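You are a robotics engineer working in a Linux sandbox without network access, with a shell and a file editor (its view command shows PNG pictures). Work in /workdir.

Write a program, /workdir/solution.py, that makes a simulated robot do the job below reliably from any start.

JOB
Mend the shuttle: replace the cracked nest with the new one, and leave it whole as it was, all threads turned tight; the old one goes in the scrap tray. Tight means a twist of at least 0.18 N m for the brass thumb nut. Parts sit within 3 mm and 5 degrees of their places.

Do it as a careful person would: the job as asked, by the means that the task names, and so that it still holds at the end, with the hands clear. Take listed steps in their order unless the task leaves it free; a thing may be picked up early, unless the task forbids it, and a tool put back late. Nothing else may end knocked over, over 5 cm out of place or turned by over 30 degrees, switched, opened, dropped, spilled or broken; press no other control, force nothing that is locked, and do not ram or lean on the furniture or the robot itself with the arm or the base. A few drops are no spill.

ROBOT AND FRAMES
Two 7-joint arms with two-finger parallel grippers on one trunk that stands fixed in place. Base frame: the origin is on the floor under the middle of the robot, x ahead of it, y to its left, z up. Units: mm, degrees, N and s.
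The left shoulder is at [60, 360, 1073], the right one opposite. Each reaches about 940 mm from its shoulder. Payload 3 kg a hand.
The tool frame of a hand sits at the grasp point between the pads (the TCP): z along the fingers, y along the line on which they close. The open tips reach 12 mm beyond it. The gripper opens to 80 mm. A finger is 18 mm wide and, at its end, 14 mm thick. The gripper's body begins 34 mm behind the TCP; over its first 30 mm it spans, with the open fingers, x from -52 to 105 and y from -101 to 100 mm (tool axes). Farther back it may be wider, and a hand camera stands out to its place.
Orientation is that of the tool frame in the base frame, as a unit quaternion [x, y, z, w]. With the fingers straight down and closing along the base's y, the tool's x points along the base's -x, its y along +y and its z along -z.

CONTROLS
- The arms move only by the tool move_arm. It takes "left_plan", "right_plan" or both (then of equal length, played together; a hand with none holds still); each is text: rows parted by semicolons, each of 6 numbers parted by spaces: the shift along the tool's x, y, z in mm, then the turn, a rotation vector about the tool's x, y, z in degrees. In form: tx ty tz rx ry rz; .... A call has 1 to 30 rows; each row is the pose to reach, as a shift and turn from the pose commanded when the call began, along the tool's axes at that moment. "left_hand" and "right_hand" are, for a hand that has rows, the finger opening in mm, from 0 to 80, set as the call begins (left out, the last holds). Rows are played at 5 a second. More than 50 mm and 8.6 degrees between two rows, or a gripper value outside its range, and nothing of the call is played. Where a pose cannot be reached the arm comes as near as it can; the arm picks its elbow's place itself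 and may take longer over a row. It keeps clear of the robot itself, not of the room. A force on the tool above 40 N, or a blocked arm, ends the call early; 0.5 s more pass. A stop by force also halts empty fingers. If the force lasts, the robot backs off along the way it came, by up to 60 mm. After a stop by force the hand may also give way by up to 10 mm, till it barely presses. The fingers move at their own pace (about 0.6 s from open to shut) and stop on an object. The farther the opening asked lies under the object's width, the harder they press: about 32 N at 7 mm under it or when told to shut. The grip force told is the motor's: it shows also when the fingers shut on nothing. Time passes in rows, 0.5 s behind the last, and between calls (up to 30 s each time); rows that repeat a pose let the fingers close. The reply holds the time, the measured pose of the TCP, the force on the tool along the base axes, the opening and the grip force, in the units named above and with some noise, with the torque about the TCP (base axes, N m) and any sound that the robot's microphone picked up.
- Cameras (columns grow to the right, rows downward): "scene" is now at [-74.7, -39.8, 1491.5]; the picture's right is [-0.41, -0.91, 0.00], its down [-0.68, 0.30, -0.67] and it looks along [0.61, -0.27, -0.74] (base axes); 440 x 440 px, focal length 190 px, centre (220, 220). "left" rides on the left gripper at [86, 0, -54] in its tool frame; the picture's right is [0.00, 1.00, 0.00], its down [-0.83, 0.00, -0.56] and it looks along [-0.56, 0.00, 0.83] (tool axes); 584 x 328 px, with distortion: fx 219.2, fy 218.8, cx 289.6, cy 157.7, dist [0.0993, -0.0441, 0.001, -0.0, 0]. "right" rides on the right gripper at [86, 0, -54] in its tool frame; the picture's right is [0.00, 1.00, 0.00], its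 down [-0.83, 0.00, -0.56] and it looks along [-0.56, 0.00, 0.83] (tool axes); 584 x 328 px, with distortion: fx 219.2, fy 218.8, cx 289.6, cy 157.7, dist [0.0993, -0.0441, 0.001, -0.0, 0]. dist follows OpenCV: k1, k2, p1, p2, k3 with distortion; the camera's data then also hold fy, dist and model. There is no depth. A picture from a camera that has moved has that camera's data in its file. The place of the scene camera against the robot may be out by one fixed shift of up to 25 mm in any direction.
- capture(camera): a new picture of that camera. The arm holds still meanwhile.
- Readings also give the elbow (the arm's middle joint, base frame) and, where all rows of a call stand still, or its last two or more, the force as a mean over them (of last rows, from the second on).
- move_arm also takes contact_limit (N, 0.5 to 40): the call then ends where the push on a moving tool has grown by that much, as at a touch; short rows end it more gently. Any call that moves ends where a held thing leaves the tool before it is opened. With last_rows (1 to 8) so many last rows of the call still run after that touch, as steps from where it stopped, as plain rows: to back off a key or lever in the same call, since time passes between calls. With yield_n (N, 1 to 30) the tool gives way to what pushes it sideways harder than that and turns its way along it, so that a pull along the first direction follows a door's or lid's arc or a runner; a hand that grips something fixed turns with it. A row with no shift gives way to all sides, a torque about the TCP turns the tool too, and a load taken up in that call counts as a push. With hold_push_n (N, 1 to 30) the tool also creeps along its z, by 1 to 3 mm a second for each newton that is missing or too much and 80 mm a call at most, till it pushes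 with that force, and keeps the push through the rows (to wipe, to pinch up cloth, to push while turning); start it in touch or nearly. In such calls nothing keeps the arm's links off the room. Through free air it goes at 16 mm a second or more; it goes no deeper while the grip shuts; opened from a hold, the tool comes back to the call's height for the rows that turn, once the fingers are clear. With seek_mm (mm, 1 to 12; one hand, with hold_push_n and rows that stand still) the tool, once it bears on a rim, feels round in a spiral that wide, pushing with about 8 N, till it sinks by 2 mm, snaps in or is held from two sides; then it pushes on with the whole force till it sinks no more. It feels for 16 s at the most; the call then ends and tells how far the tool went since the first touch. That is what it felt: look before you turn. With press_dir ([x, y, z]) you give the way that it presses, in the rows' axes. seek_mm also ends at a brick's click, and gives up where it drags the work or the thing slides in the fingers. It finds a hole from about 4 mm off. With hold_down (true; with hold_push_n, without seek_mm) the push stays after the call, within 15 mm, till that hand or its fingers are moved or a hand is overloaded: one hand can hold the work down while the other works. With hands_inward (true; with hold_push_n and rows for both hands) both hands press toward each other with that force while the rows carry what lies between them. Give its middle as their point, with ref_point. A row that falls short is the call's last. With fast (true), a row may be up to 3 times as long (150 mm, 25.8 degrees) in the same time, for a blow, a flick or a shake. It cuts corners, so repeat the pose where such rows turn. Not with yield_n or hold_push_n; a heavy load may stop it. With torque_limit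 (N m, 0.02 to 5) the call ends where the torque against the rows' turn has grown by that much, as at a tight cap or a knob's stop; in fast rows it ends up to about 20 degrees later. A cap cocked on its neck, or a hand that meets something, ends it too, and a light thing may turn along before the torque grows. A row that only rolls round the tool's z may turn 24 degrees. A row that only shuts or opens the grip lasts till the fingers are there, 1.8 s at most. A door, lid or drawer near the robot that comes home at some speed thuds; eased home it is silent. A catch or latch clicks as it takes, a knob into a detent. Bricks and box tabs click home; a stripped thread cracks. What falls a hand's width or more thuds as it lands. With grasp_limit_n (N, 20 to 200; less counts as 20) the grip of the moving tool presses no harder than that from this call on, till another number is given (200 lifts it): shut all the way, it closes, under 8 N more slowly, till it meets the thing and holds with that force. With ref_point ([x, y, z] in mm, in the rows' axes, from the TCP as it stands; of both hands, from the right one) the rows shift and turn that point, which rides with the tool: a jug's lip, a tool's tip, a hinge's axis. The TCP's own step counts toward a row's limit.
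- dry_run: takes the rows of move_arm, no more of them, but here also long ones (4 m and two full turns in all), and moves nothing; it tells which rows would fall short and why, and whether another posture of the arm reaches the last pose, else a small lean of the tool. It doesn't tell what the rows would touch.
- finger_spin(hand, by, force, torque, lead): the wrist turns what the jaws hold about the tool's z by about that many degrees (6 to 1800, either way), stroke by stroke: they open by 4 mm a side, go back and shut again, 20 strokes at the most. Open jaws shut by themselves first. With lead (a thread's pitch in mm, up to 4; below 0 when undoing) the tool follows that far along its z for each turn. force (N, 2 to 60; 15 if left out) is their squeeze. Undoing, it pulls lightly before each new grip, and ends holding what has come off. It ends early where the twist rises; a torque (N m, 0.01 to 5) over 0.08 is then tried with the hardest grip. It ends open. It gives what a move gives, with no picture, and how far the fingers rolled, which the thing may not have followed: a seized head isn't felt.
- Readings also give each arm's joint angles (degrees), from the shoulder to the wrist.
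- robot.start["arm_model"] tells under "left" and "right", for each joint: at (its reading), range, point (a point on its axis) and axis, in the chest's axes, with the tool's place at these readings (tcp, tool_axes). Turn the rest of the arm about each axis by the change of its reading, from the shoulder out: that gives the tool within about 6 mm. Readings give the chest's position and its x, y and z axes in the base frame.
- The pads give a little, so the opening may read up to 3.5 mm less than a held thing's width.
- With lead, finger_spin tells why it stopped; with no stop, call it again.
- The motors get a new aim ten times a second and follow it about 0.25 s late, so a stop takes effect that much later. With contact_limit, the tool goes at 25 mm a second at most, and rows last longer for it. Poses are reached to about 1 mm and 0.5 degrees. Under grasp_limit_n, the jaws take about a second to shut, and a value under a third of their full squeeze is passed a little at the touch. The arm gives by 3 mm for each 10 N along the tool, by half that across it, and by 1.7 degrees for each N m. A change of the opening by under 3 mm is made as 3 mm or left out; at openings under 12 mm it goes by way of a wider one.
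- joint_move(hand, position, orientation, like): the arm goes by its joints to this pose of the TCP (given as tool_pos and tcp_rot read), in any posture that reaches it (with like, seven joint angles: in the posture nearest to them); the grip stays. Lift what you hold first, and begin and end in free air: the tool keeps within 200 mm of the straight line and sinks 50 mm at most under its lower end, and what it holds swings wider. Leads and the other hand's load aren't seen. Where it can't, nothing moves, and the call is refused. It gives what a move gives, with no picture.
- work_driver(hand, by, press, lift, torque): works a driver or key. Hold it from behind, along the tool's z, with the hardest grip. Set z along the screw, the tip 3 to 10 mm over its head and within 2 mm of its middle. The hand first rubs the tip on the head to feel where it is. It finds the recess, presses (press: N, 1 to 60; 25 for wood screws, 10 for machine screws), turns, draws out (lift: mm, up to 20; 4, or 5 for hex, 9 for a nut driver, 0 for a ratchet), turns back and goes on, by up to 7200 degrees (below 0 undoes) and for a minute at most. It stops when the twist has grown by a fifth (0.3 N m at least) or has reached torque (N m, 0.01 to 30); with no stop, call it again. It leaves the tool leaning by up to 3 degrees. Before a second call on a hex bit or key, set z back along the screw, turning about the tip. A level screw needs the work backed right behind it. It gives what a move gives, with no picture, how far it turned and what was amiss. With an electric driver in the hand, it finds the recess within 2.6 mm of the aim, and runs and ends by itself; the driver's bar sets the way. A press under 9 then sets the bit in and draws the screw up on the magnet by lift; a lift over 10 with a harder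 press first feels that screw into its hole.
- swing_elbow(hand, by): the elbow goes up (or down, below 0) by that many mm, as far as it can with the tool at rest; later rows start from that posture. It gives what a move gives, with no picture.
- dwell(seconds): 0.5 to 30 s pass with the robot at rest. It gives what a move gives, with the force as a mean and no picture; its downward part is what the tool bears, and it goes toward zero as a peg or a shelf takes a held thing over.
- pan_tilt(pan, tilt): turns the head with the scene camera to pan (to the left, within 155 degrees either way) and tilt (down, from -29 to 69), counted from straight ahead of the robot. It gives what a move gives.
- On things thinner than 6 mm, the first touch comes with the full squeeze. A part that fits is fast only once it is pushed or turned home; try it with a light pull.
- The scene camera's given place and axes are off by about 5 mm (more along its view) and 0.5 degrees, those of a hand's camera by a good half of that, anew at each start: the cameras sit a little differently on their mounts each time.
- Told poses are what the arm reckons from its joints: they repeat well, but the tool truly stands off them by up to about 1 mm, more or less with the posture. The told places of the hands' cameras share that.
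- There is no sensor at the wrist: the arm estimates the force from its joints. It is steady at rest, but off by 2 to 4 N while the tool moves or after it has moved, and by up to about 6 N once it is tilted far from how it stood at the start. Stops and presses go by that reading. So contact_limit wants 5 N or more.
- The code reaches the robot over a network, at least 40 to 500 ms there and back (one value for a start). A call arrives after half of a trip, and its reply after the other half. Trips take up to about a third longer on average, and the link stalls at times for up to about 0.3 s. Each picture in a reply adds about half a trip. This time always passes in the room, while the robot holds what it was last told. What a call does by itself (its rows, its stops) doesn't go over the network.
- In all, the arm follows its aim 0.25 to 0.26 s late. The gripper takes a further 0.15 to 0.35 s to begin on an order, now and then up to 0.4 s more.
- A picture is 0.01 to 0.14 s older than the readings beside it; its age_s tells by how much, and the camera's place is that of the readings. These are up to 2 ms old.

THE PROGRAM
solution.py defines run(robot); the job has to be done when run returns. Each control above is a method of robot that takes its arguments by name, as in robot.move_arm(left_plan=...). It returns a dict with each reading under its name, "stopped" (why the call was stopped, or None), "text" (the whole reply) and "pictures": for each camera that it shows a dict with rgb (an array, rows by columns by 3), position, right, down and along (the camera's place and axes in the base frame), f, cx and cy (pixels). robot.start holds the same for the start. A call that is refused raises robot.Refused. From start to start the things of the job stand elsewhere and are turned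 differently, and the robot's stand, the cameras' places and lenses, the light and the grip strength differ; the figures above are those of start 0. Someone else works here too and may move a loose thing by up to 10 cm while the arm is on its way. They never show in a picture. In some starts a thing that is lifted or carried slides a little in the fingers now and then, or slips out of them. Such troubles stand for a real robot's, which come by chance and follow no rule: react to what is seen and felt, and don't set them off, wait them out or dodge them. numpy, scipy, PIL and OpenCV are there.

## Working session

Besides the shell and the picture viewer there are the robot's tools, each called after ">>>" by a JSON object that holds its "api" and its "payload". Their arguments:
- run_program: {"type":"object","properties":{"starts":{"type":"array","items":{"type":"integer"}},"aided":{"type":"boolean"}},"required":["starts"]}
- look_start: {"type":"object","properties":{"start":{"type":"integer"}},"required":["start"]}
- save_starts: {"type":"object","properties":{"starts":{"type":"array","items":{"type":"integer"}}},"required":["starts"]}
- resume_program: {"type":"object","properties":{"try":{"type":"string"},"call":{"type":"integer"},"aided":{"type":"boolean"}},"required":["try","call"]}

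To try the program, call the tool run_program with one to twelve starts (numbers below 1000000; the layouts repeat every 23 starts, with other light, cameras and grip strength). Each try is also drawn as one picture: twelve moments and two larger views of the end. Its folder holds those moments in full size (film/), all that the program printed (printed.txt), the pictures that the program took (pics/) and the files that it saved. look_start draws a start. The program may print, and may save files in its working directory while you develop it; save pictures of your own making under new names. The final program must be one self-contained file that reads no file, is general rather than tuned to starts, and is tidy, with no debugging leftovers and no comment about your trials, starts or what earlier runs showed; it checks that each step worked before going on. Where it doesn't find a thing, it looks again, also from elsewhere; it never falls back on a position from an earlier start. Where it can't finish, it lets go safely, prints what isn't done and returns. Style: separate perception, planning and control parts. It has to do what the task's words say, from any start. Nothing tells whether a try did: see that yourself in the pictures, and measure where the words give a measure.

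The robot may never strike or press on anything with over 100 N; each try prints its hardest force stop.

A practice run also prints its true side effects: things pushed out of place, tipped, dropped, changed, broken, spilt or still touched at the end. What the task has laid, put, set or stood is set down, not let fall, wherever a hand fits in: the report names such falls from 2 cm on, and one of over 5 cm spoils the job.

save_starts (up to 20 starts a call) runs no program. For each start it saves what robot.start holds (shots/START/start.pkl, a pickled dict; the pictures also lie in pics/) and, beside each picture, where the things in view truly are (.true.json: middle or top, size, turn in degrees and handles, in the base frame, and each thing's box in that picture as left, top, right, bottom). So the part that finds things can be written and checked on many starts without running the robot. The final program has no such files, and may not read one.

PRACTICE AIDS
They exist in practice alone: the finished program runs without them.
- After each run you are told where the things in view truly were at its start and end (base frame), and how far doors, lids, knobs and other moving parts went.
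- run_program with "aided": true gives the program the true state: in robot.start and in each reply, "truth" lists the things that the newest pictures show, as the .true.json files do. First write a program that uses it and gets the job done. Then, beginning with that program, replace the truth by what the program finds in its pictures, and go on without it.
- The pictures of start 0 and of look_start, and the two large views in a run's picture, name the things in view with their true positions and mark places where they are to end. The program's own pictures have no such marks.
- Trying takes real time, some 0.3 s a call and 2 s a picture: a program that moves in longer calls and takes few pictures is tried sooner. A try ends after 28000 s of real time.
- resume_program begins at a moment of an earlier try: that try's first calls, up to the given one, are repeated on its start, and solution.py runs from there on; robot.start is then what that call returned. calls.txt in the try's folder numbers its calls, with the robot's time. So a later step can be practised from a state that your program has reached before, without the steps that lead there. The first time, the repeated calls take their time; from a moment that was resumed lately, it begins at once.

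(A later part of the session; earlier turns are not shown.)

View /workdir/runs/016_start0/film.png

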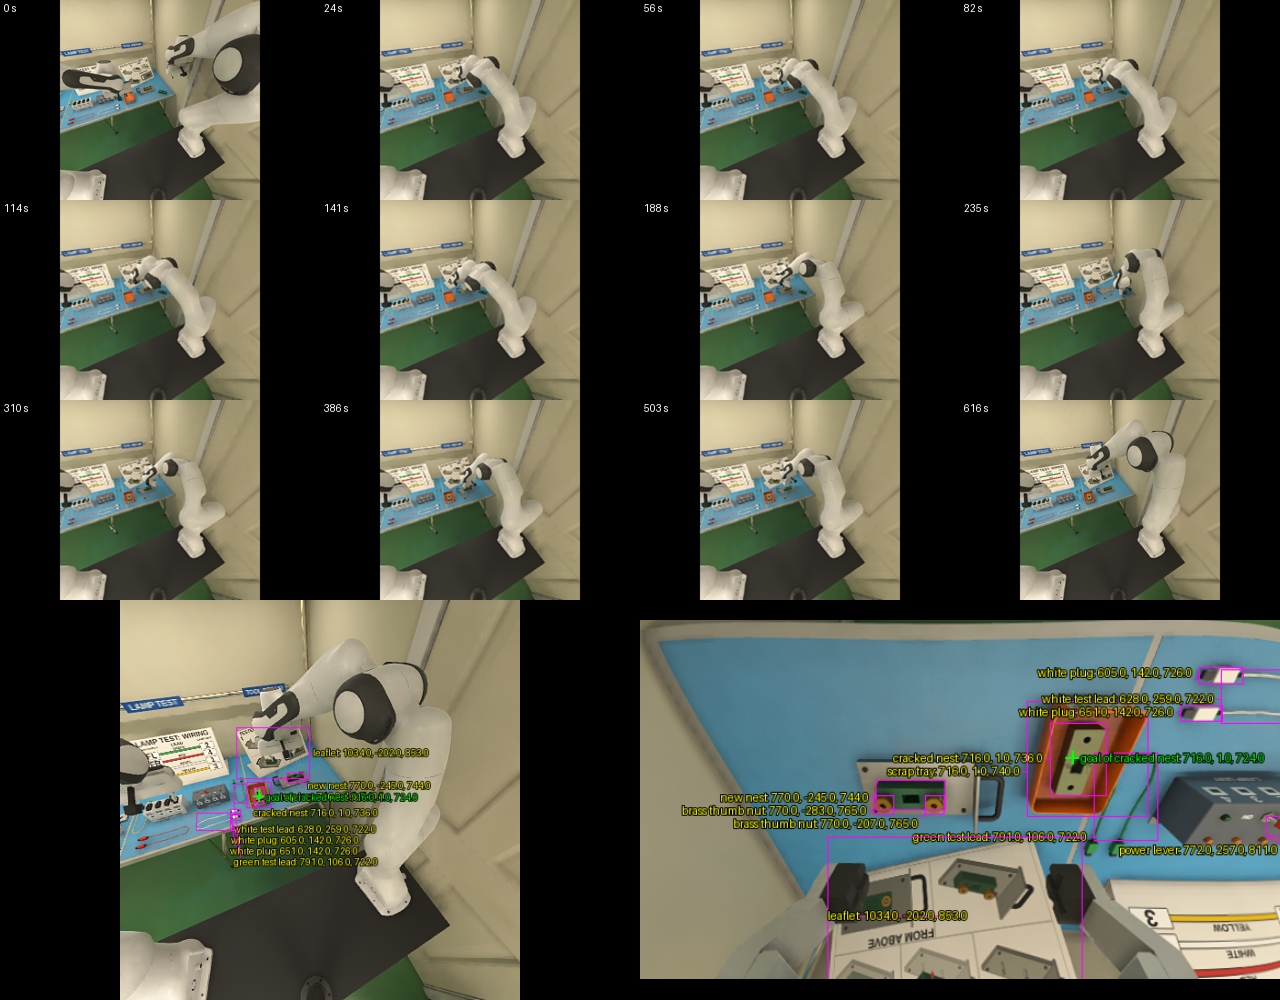

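```bash
cd /workdir; wc -l dev/src/* runs/016_start0/log.txt; cut -c1-215 runs/016_start0/log.txt | sed -n '1,88p'
```

```text
     7 dev/src/00_head.py
   215 dev/src/10_geometry.py
    91 dev/src/20_shapes.py
   176 dev/src/30_view.py
   187 dev/src/40_find.py
    86 dev/src/45_room.py
   143 dev/src/50_scene.py
   302 dev/src/60_plan.py
    97 dev/src/70_arm.py
   497 dev/src/80_job.py
   409 runs/016_start0/log.txt
  2210 total
   1.8 #1    move_ left_plan=6 -> [ 453.4 -441.5 1067.3] [ 0.  0. -0.] w 80.1 g 0.0 F [-0.2, 0.9, 0.2] Tz 0.09 j3,4 [0.7, 145.1] ey -345.9 
   1.8 #1 SURVEY
   4.1 #2    move_ plan=8 hand=80.0 -> [ 640.2 -169.2 1003.2] [-0.   0.1  0.1] w 80.1 g 0.1 F [-0.5, 0.9, 1.4] Tz 0.01 j3,4 [17.2, 109.5] ey -330.0 
   5.8 #4    move_ plan=5 hand=80.0 -> [ 639.8 -370.  1003. ] [ 0.1 -0.1 -0.1] w 80.1 g 0.0 F [-0.2, -0.1, 1.8] Tz 0.08 j3,4 [9.4, 116.9] ey -370.1 
   7.8 #6    move_ plan=4 hand=80.0 -> [ 740.7 -269.7  952.5] [-0.1 10.1  0. ] w 80.1 g 0.0 F [0.0, 0.1, -0.2] Tz 0.09 j3,4 [10.9, 80.2] ey -348.1 
   9.9 #8    move_ plan=3 -> [ 768.8 -244.   849.3] [-0.1 -0.1 -0.2] w 80.1 g 0.2 F [0.4, -0.1, -0.3] Tz 0.0 j3,4 [9.2, 84.7] ey -336.9 
  12.2 #10    move_ plan=8 -> [ 748.1 -235.1  868.8] [60.1 -0.   0.2] w 80.1 g 0.0 F [0.8, 0.9, 0.2] Tz 0.05 j3,4 [22.0, 90.3] ey -366.1 
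  12.2 #11    . anywhere orange 0.90 [714.    1.  720.4] h-0.4 t0.0 (0.3s)
  12.2 #11    . anywhere green 0.95 [ 643.2 -402.7  732.2] h47.5 t0.0 (0.6s)
  12.2 #11    . set_up green 0.95, orange 0.98, green 0.94, orange 0.96 [ 769.8 -244.6  720.4] h90.0 t0.0 {'old nest': '[ 769.8 -244.6  744.4] h90.0 t0.0', 'first nut': '[ 769.9 -282.6  768.4] h90.0 t0.0', 'second n
  12.2 #11 UNSCREW first nut
  18.1 #12    joint  -> [ 747.9 -234.7  868.2] [60.3 -0.1  0.1] w 80.1 g 0.1 F [-1.4, 0.6, -2.3] Tz 0.06 j3,4 [-1.9, 90.8] ey -308.0 
  22.7 #13    move_ plan=20 hand=44.0 -> [ 769.1 -280.6  814.1] [-92.4   0.   -0.2] w 43.9 g 0.0 F [-1.0, 0.2, 0.2] Tz 0.07 j3,4 [-28.1, 84.5] ey -254.1 
  23.7 #14    move_ plan=2 -> [ 769.9 -282.5  811.8] [-100.1   -0.1   -0.2] w 43.9 g 0.1 F [0.2, 2.0, -0.8] Tz 0.02 j3,4 [-29.1, 84.2] ey -251.1 
  23.7 #15    . anywhere green 0.00 None (0.3s)
  23.7 #15    . observe shuttle 0.76 [ 769.9 -245.   720.1] h90.1 t0.0, green 0.71 (0.4s)
  23.7 #15    . gauge first nut -0.2 (0.1s)
  25.0 #16    move_ plan=1 -> [ 770.  -282.8  811.9] [-100.     0.1    0.3] w 43.9 g 0.0 F [-1.2, 1.2, -0.1] Tz 0.11 j3,4 [-29.0, 83.6] ey -252.9 
  25.8 #17    move_ plan=1 -> [ 770.  -282.7  811.8] [-100.     0.1    0.3] w 43.9 g 0.1 F [-1.1, 1.1, -0.2] Tz 0.11 j3,4 [-29.0, 83.7] ey -251.8 
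  26.6 #18    move_ plan=1 -> [ 769.7 -283.   811.2] [-100.     0.    -0.2] w 43.9 g 0.1 F [-0.8, 0.6, -0.6] Tz 0.04 j3,4 [-29.1, 84.3] ey -252.0 
  28.7 #19    move_ plan=1 contact_limit=8 -> [ 769.9 -283.2  771.5] [-100.     0.    -0.2] w 43.9 g 0.1 F [0.0, -0.5, 0.6] Tz 0.16 j3,4 [-27.3, 82.6] ey -252.0 
  30.2 #20    move_ plan=2 hand=0.0 -> [ 770.  -283.2  771.1] [-100.1    0.    -0.2] w 26.8 g 32.5 F [0.3, -0.2, 0.1] Tz 0.21 j3,4 [-27.3, 82.5] ey -252.0 
  32.8 #21    move_ plan=10 -> [ 769.9 -282.5  772.1] [120.1   0.3   0. ] w 26.8 g 31.9 F [-2.3, -0.5, 1.2] Tz 0.01 j3,4 [12.2, 83.5] ey -360.9 
  36.0 #22    move_ plan=11 hand=39.0 -> [ 770.  -283.1  772.3] [-100.3    0.2    0. ] w 38.7 g 0.1 F [-0.6, 0.3, 1.1] Tz 0.02 j3,4 [-26.8, 82.4] ey -254.0 
  36.9 #23    move_ plan=2 hand=0.0 -> [ 769.8 -283.3  772.1] [-100.1    0.1    0.1] w 26.8 g 32.0 F [-1.8, 0.0, 2.4] Tz 0.02 j3,4 [-26.7, 82.4] ey -254.0 
  39.5 #24    move_ plan=10 -> [ 769.7 -282.3  772.7] [120.7   0.1  -0.1] w 26.8 g 32.2 F [-6.0, 0.2, 0.8] Tz 0.15 j3,4 [12.8, 83.3] ey -363.0 
  43.0 #25    move_ plan=11 hand=39.0 -> [ 770.6 -282.8  772.2] [-100.4    0.1    0.2] w 39.0 g 0.0 F [0.7, 1.3, 0.6] Tz 0.06 j3,4 [-26.7, 82.0] ey -253.9 
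  44.0 #26    move_ plan=2 hand=0.0 -> [ 770.2 -282.5  773.4] [-99.9  -0.3  -0. ] w 27.0 g 32.4 F [-1.6, 1.7, -0.8] Tz 0.08 j3,4 [-26.9, 82.4] ey -253.0 
  46.6 #27    move_ plan=10 -> [ 770.3 -282.8  774.4] [120.1   0.2  -0. ] w 27.0 g 32.8 F [-1.4, 1.2, -0.5] Tz 0.12 j3,4 [13.0, 83.5] ey -364.0 
  49.8 #28    move_ plan=11 hand=39.0 -> [ 770.4 -282.3  773.9] [-100.4   -0.1   -0.2] w 39.0 g 0.0 F [-1.4, 1.2, 0.6] Tz 0.09 j3,4 [-26.4, 82.6] ey -253.9 
  50.9 #29    move_ plan=2 hand=0.0 -> [ 770.1 -283.2  774. ] [-99.8  -0.2  -0.1] w 27.0 g 32.2 F [-2.6, 0.2, 1.2] Tz 0.07 j3,4 [-26.2, 82.6] ey -255.0 
  53.5 #30    move_ plan=10 -> [ 769.9 -282.3  774.8] [120.4   0.1   0.2] w 27.0 g 32.3 F [0.6, 1.8, 0.5] Tz 0.13 j3,4 [13.5, 83.8] ey -366.0 
  56.5 #31    move_ plan=11 hand=39.0 -> [ 769.9 -282.9  774.7] [-100.6   -0.1    0.1] w 39.0 g 0.1 F [-1.7, 0.3, -0.3] Tz 0.04 j3,4 [-26.1, 82.5] ey -255.0 
  58.0 #32    move_ plan=2 hand=0.0 -> [ 770.2 -282.7  774.4] [-99.7  -0.2   0.1] w 26.8 g 31.6 F [0.6, 1.4, 0.1] Tz 0.07 j3,4 [-26.0, 82.4] ey -255.9 
  60.7 #33    move_ plan=10 -> [ 770.1 -282.8  775.2] [120.3   0.1  -0.1] w 26.8 g 32.0 F [0.3, -1.0, 0.2] Tz 0.06 j3,4 [13.8, 83.4] ey -366.0 
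  63.7 #34    move_ plan=11 hand=39.0 -> [ 770.3 -283.3  775. ] [-100.6   -0.1    0.2] w 38.7 g 0.2 F [-0.9, -0.3, 0.6] Tz 0.08 j3,4 [-25.8, 82.3] ey -257.0 
  65.2 #35    move_ plan=2 hand=0.0 -> [ 770.1 -282.8  774.8] [-99.8  -0.1   0.2] w 26.5 g 32.3 F [-1.4, -0.5, -0.8] Tz 0.05 j3,4 [-25.7, 82.3] ey -257.0 
  67.8 #36    move_ plan=10 -> [ 770.1 -282.8  775.7] [120.5   0.1   0.1] w 26.5 g 32.5 F [-1.1, 0.3, -0.7] Tz 0.11 j3,4 [12.8, 83.7] ey -363.1 
  71.0 #37    move_ plan=11 hand=39.0 -> [ 770.3 -283.2  775.5] [-100.2    0.1    0.1] w 38.5 g 0.0 F [-0.6, 1.1, 0.0] Tz 0.13 j3,4 [-26.7, 82.4] ey -253.9 
  72.0 #38    move_ plan=2 hand=0.0 -> [ 770.  -283.2  775.6] [-100.1    0.1    0.1] w 26.5 g 32.9 F [2.8, 0.6, 1.5] Tz 0.06 j3,4 [-26.6, 82.6] ey -254.1 
  75.5 #39    move_ plan=10 -> [ 769.8 -282.6  776.6] [120.   0.  -0.] w 26.5 g 31.9 F [-0.4, -1.0, 0.0] Tz 0.0 j3,4 [13.0, 83.7] ey -364.0 
  76.8 #40    move_ plan=8 contact_limit=6 -> [ 769.8 -282.6  776.6] [120.   0.  -0.] w 26.5 g 31.6 F [-1.5, -1.5, 0.0] Tz -0.02 j3,4 [13.0, 83.6] ey -364.0 stopped in row 4 (right hand): the force on the tool chang
  78.3 #41    move_ plan=1 -> [ 769.8 -282.6  776.6] [120.   0.  -0.] w 26.5 g 31.4 F [-1.3, -1.6, 1.7] Tz -0.02 j3,4 [13.0, 83.6] ey -364.0 
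  81.3 #42    move_ plan=11 hand=39.0 -> [ 769.6 -282.7  776.3] [-100.4    0.3   -0.2] w 38.5 g 0.1 F [-0.9, 0.3, 1.1] Tz 0.14 j3,4 [-26.3, 83.0] ey -254.9 
  82.3 #43    move_ plan=2 hand=0.0 -> [ 770.  -282.5  776.1] [-99.7  -0.1  -0.1] w 26.8 g 31.8 F [0.2, 2.1, -0.7] Tz 0.08 j3,4 [-26.4, 82.7] ey -253.9 
  84.9 #44    move_ plan=10 -> [ 770.4 -283.1  776.7] [120.1   0.1  -0.1] w 26.8 g 32.0 F [-1.3, 1.3, -0.3] Tz 0.12 j3,4 [13.4, 83.5] ey -365.1 
  86.4 #45    move_ plan=8 contact_limit=6 -> [ 770.4 -283.1  776.7] [120.2   0.1   0.1] w 26.8 g 31.9 F [-1.8, 1.2, -0.5] Tz 0.1 j3,4 [13.4, 83.5] ey -365.1 stopped in row 5 (right hand): the force on the tool chan
  87.2 #46    move_ plan=1 -> [ 770.4 -283.1  776.7] [120.2   0.1   0.1] w 26.8 g 31.9 F [-1.6, 1.3, -0.3] Tz 0.12 j3,4 [13.4, 83.5] ey -365.1 
  90.4 #47    move_ plan=11 hand=39.0 -> [ 770.  -283.7  777.5] [-100.2   -0.2    0.3] w 38.7 g 0.0 F [-0.3, -0.4, 1.0] Tz 0.14 j3,4 [-26.3, 82.4] ey -256.0 
  91.9 #48    move_ plan=2 hand=0.0 -> [ 770.  -283.2  777.4] [-100.1   -0.2    0.5] w 26.5 g 32.0 F [-0.7, -0.9, 0.5] Tz 0.06 j3,4 [-26.3, 82.3] ey -256.0 
  94.7 #49    move_ plan=10 -> [ 770.  -282.4  778. ] [120.3  -0.3  -0. ] w 26.5 g 32.2 F [-1.8, 0.2, -0.7] Tz 0.07 j3,4 [15.0, 83.6] ey -370.0 
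  96.9 #50    move_ plan=8 contact_limit=6 -> [ 770.  -282.2  785.7] [120.2  -0.2   0. ] w 26.5 g 31.9 F [-2.4, 1.2, -1.9] Tz 0.02 j3,4 [15.2, 83.8] ey -369.8 
  97.9 #51    move_ plan=1 contact_limit=15 -> [ 770.  -282.2  796.2] [120.2  -0.2   0. ] w 26.5 g 31.7 F [-1.3, 0.5, -1.5] Tz -0.03 j3,4 [15.4, 84.2] ey -370.0 
  97.9 #52    . in_hand 0.89 [ 0.8 -0.1  3.1] axis [ -0.    0.1 -57.3] (0.0s)
  97.9 #52    . observe shuttle 0.83 [ 769.6 -244.9  720.3] h90.1 t0.0, green 0.95 (0.1s)
  97.9 #52 SET_ASIDE
  97.9 #52 SET_DOWN
 100.6 #53    move_ plan=9 -> [ 656.1 -256.4  783.4] [60.3 -0.1 -0.1] w 26.5 g 32.1 F [-0.1, 0.2, -1.3] Tz -0.01 j3,4 [3.4, 113.8] ey -327.0 
 100.6 #54    . in_hand 0.95 [ 0.6 -0.1  3.3] axis [  0.2   0.  -57.3] (0.0s)
 100.6 #54    . observe  (0.0s)
 101.5 #55    move_ plan=1 -> [ 656.2 -256.2  783. ] [59.9  0.4 -0.1] w 26.5 g 31.9 F [-0.3, 2.3, -0.6] Tz 0.07 j3,4 [3.0, 113.5] ey -326.0 
 105.0 #56    move_ plan=10 contact_limit=6 -> [ 656.5 -255.9  735.4] [60.   0.2 -0.1] w 26.5 g 31.9 F [-2.5, 0.5, 0.1] Tz 0.14 j3,4 [2.8, 111.2] ey -322.9 stopped in row 7 (right hand): the force on the tool change
 105.0 #56    . touch_down 0.1 (0.0s)
 106.0 #57    move_ plan=1 hand=38.5 -> [ 656.6 -255.9  735.4] [60.   0.2 -0.1] w 38.5 g 0.0 F [-2.4, 0.6, 0.0] Tz 0.12 j3,4 [2.8, 111.2] ey -322.9 
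 108.8 #58    move_ plan=2 contact_limit=15 -> [ 656.5 -256.   790.4] [60.   0.2 -0.1] w 38.5 g 0.0 F [-1.6, 0.6, -0.8] Tz 0.13 j3,4 [3.6, 113.8] ey -328.0 
 108.8 #59    . observe brass 0.94 (0.1s)
 108.8 #59 UNSCREW second nut
 113.7 #60    move_ plan=20 hand=44.0 -> [ 763.8 -209.   810.6] [-92.6  -0.2  -0. ] w 44.5 g 0.1 F [-1.9, 1.1, -0.4] Tz -0.06 j3,4 [-23.5, 82.4] ey -238.2 
 114.7 #61    move_ plan=2 -> [ 769.2 -207.   812.1] [-100.    -0.1    0.1] w 44.5 g 0.1 F [-1.6, -0.7, -1.0] Tz 0.01 j3,4 [-24.7, 80.4] ey -235.8 
 114.7 #62    . observe shuttle 0.79 [ 770.1 -244.3  721. ] h90.2 t0.0, green 0.96, brass 0.92 ERR new nest [-0.3 -1.4  0.2] (0.1s)
 114.7 #62    . gauge second nut -0.0 (0.1s)
 115.7 #63    move_ plan=1 -> [ 769.9 -206.1  812.3] [-100.    -0.1    0.1] w 44.5 g 0.0 F [-1.1, 0.3, -0.8] Tz -0.03 j3,4 [-24.6, 80.2] ey -236.0 
 117.9 #64    move_ plan=1 contact_limit=8 -> [ 769.6 -206.5  772.3] [-100.    -0.1    0.1] w 44.5 g 0.1 F [-0.7, 0.8, 0.7] Tz -0.01 j3,4 [-23.2, 78.6] ey -234.9 
 119.8 #65    move_ plan=2 hand=0.0 -> [ 770.1 -206.4  772.5] [-100.     0.3    0. ] w 26.8 g 31.5 F [-0.5, 0.2, 0.1] Tz 0.06 j3,4 [-23.0, 78.6] ey -235.9 
 122.4 #66    move_ plan=10 -> [ 770.4 -207.2  773.4] [120.3   0.2   0.1] w 26.8 g 31.6 F [-3.3, -2.6, 0.4] Tz 0.08 j3,4 [15.7, 79.2] ey -336.9 
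 126.2 #67    move_ plan=11 hand=39.0 -> [ 770.2 -206.4  772.8] [-100.4    0.3   -0.4] w 38.7 g 0.0 F [-1.3, -0.8, -0.1] Tz 0.13 j3,4 [-22.4, 79.1] ey -237.0 
 127.2 #68    move_ plan=2 hand=0.0 -> [ 770.2 -205.5  773.3] [-99.8  -0.1  -0.1] w 26.8 g 32.2 F [-0.4, 1.7, 0.1] Tz -0.12 j3,4 [-22.5, 78.5] ey -237.1 
 129.8 #69    move_ plan=10 -> [ 770.6 -207.8  774.3] [120.4   0.3   0. ] w 26.8 g 31.7 F [3.2, -2.2, -0.6] Tz 0.07 j3,4 [16.3, 79.1] ey -338.8 
 133.4 #70    move_ plan=11 hand=39.0 -> [ 769.8 -205.9  773.7] [-100.3    0.2    0.1] w 39.0 g 0.1 F [-1.4, 0.3, 0.4] Tz 0.12 j3,4 [-21.8, 78.7] ey -239.2 
 134.9 #71    move_ plan=2 hand=0.0 -> [ 770.3 -206.1  774. ] [-100.1    0.3    0.2] w 27.0 g 31.9 F [3.9, 2.3, -1.6] Tz 0.1 j3,4 [-21.7, 78.5] ey -238.8 
 137.5 #72    move_ plan=10 -> [ 770.5 -207.6  774.9] [120.4   0.2   0.1] w 27.0 g 32.3 F [1.5, -1.3, -0.7] Tz 0.12 j3,4 [16.8, 79.2] ey -339.9 
 140.5 #73    move_ plan=11 hand=39.0 -> [ 769.8 -206.2  774.3] [-100.7   -0.1    0.2] w 39.0 g 0.1 F [-0.4, 0.6, -0.2] Tz 0.11 j3,4 [-21.6, 78.6] ey -238.9 
 141.4 #74    move_ plan=2 hand=0.0 -> [ 770.3 -206.   774.4] [-99.9  -0.1   0.1] w 27.0 g 31.7 F [0.6, 0.1, -0.5] Tz -0.01 j3,4 [-21.5, 78.5] ey -240.0 
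 144.0 #75    move_ plan=10 -> [ 770.5 -207.5  775.2] [120.5   0.3   0.2] w 27.0 g 32.2 F [0.2, -1.7, -0.2] Tz 0.04 j3,4 [17.2, 79.3] ey -341.1 
 147.0 #76    move_ plan=11 hand=39.0 -> [ 769.4 -206.8  775.2] [-100.7    0.2    0. ] w 39.0 g 0.0 F [-0.1, -0.9, 0.2] Tz 0.04 j3,4 [-22.6, 79.0] ey -237.1 
 148.5 #77    move_ plan=2 hand=0.0 -> [ 770.1 -206.7  775.1] [-100.     0.2    0. ] w 26.8 g 31.6 F [2.2, -0.8, -0.1] Tz 0.04 j3,4 [-22.4, 78.9] ey -238.0 
 151.1 #78    move_ plan=10 -> [ 770.1 -206.8  776.2] [120.7   0.3  -0.1] w 26.8 g 31.6 F [0.1, -3.5, -0.1] Tz -0.05 j3,4 [17.5, 79.1] ey -342.1 
 155.1 #79    move_ plan=11 hand=39.0 -> [ 769.6 -206.4  776.2] [-100.4    0.1    0.2] w 38.7 g 0.0 F [-0.6, 1.2, -0.8] Tz 0.09 j3,4 [-20.9, 78.8] ey -241.0 
```

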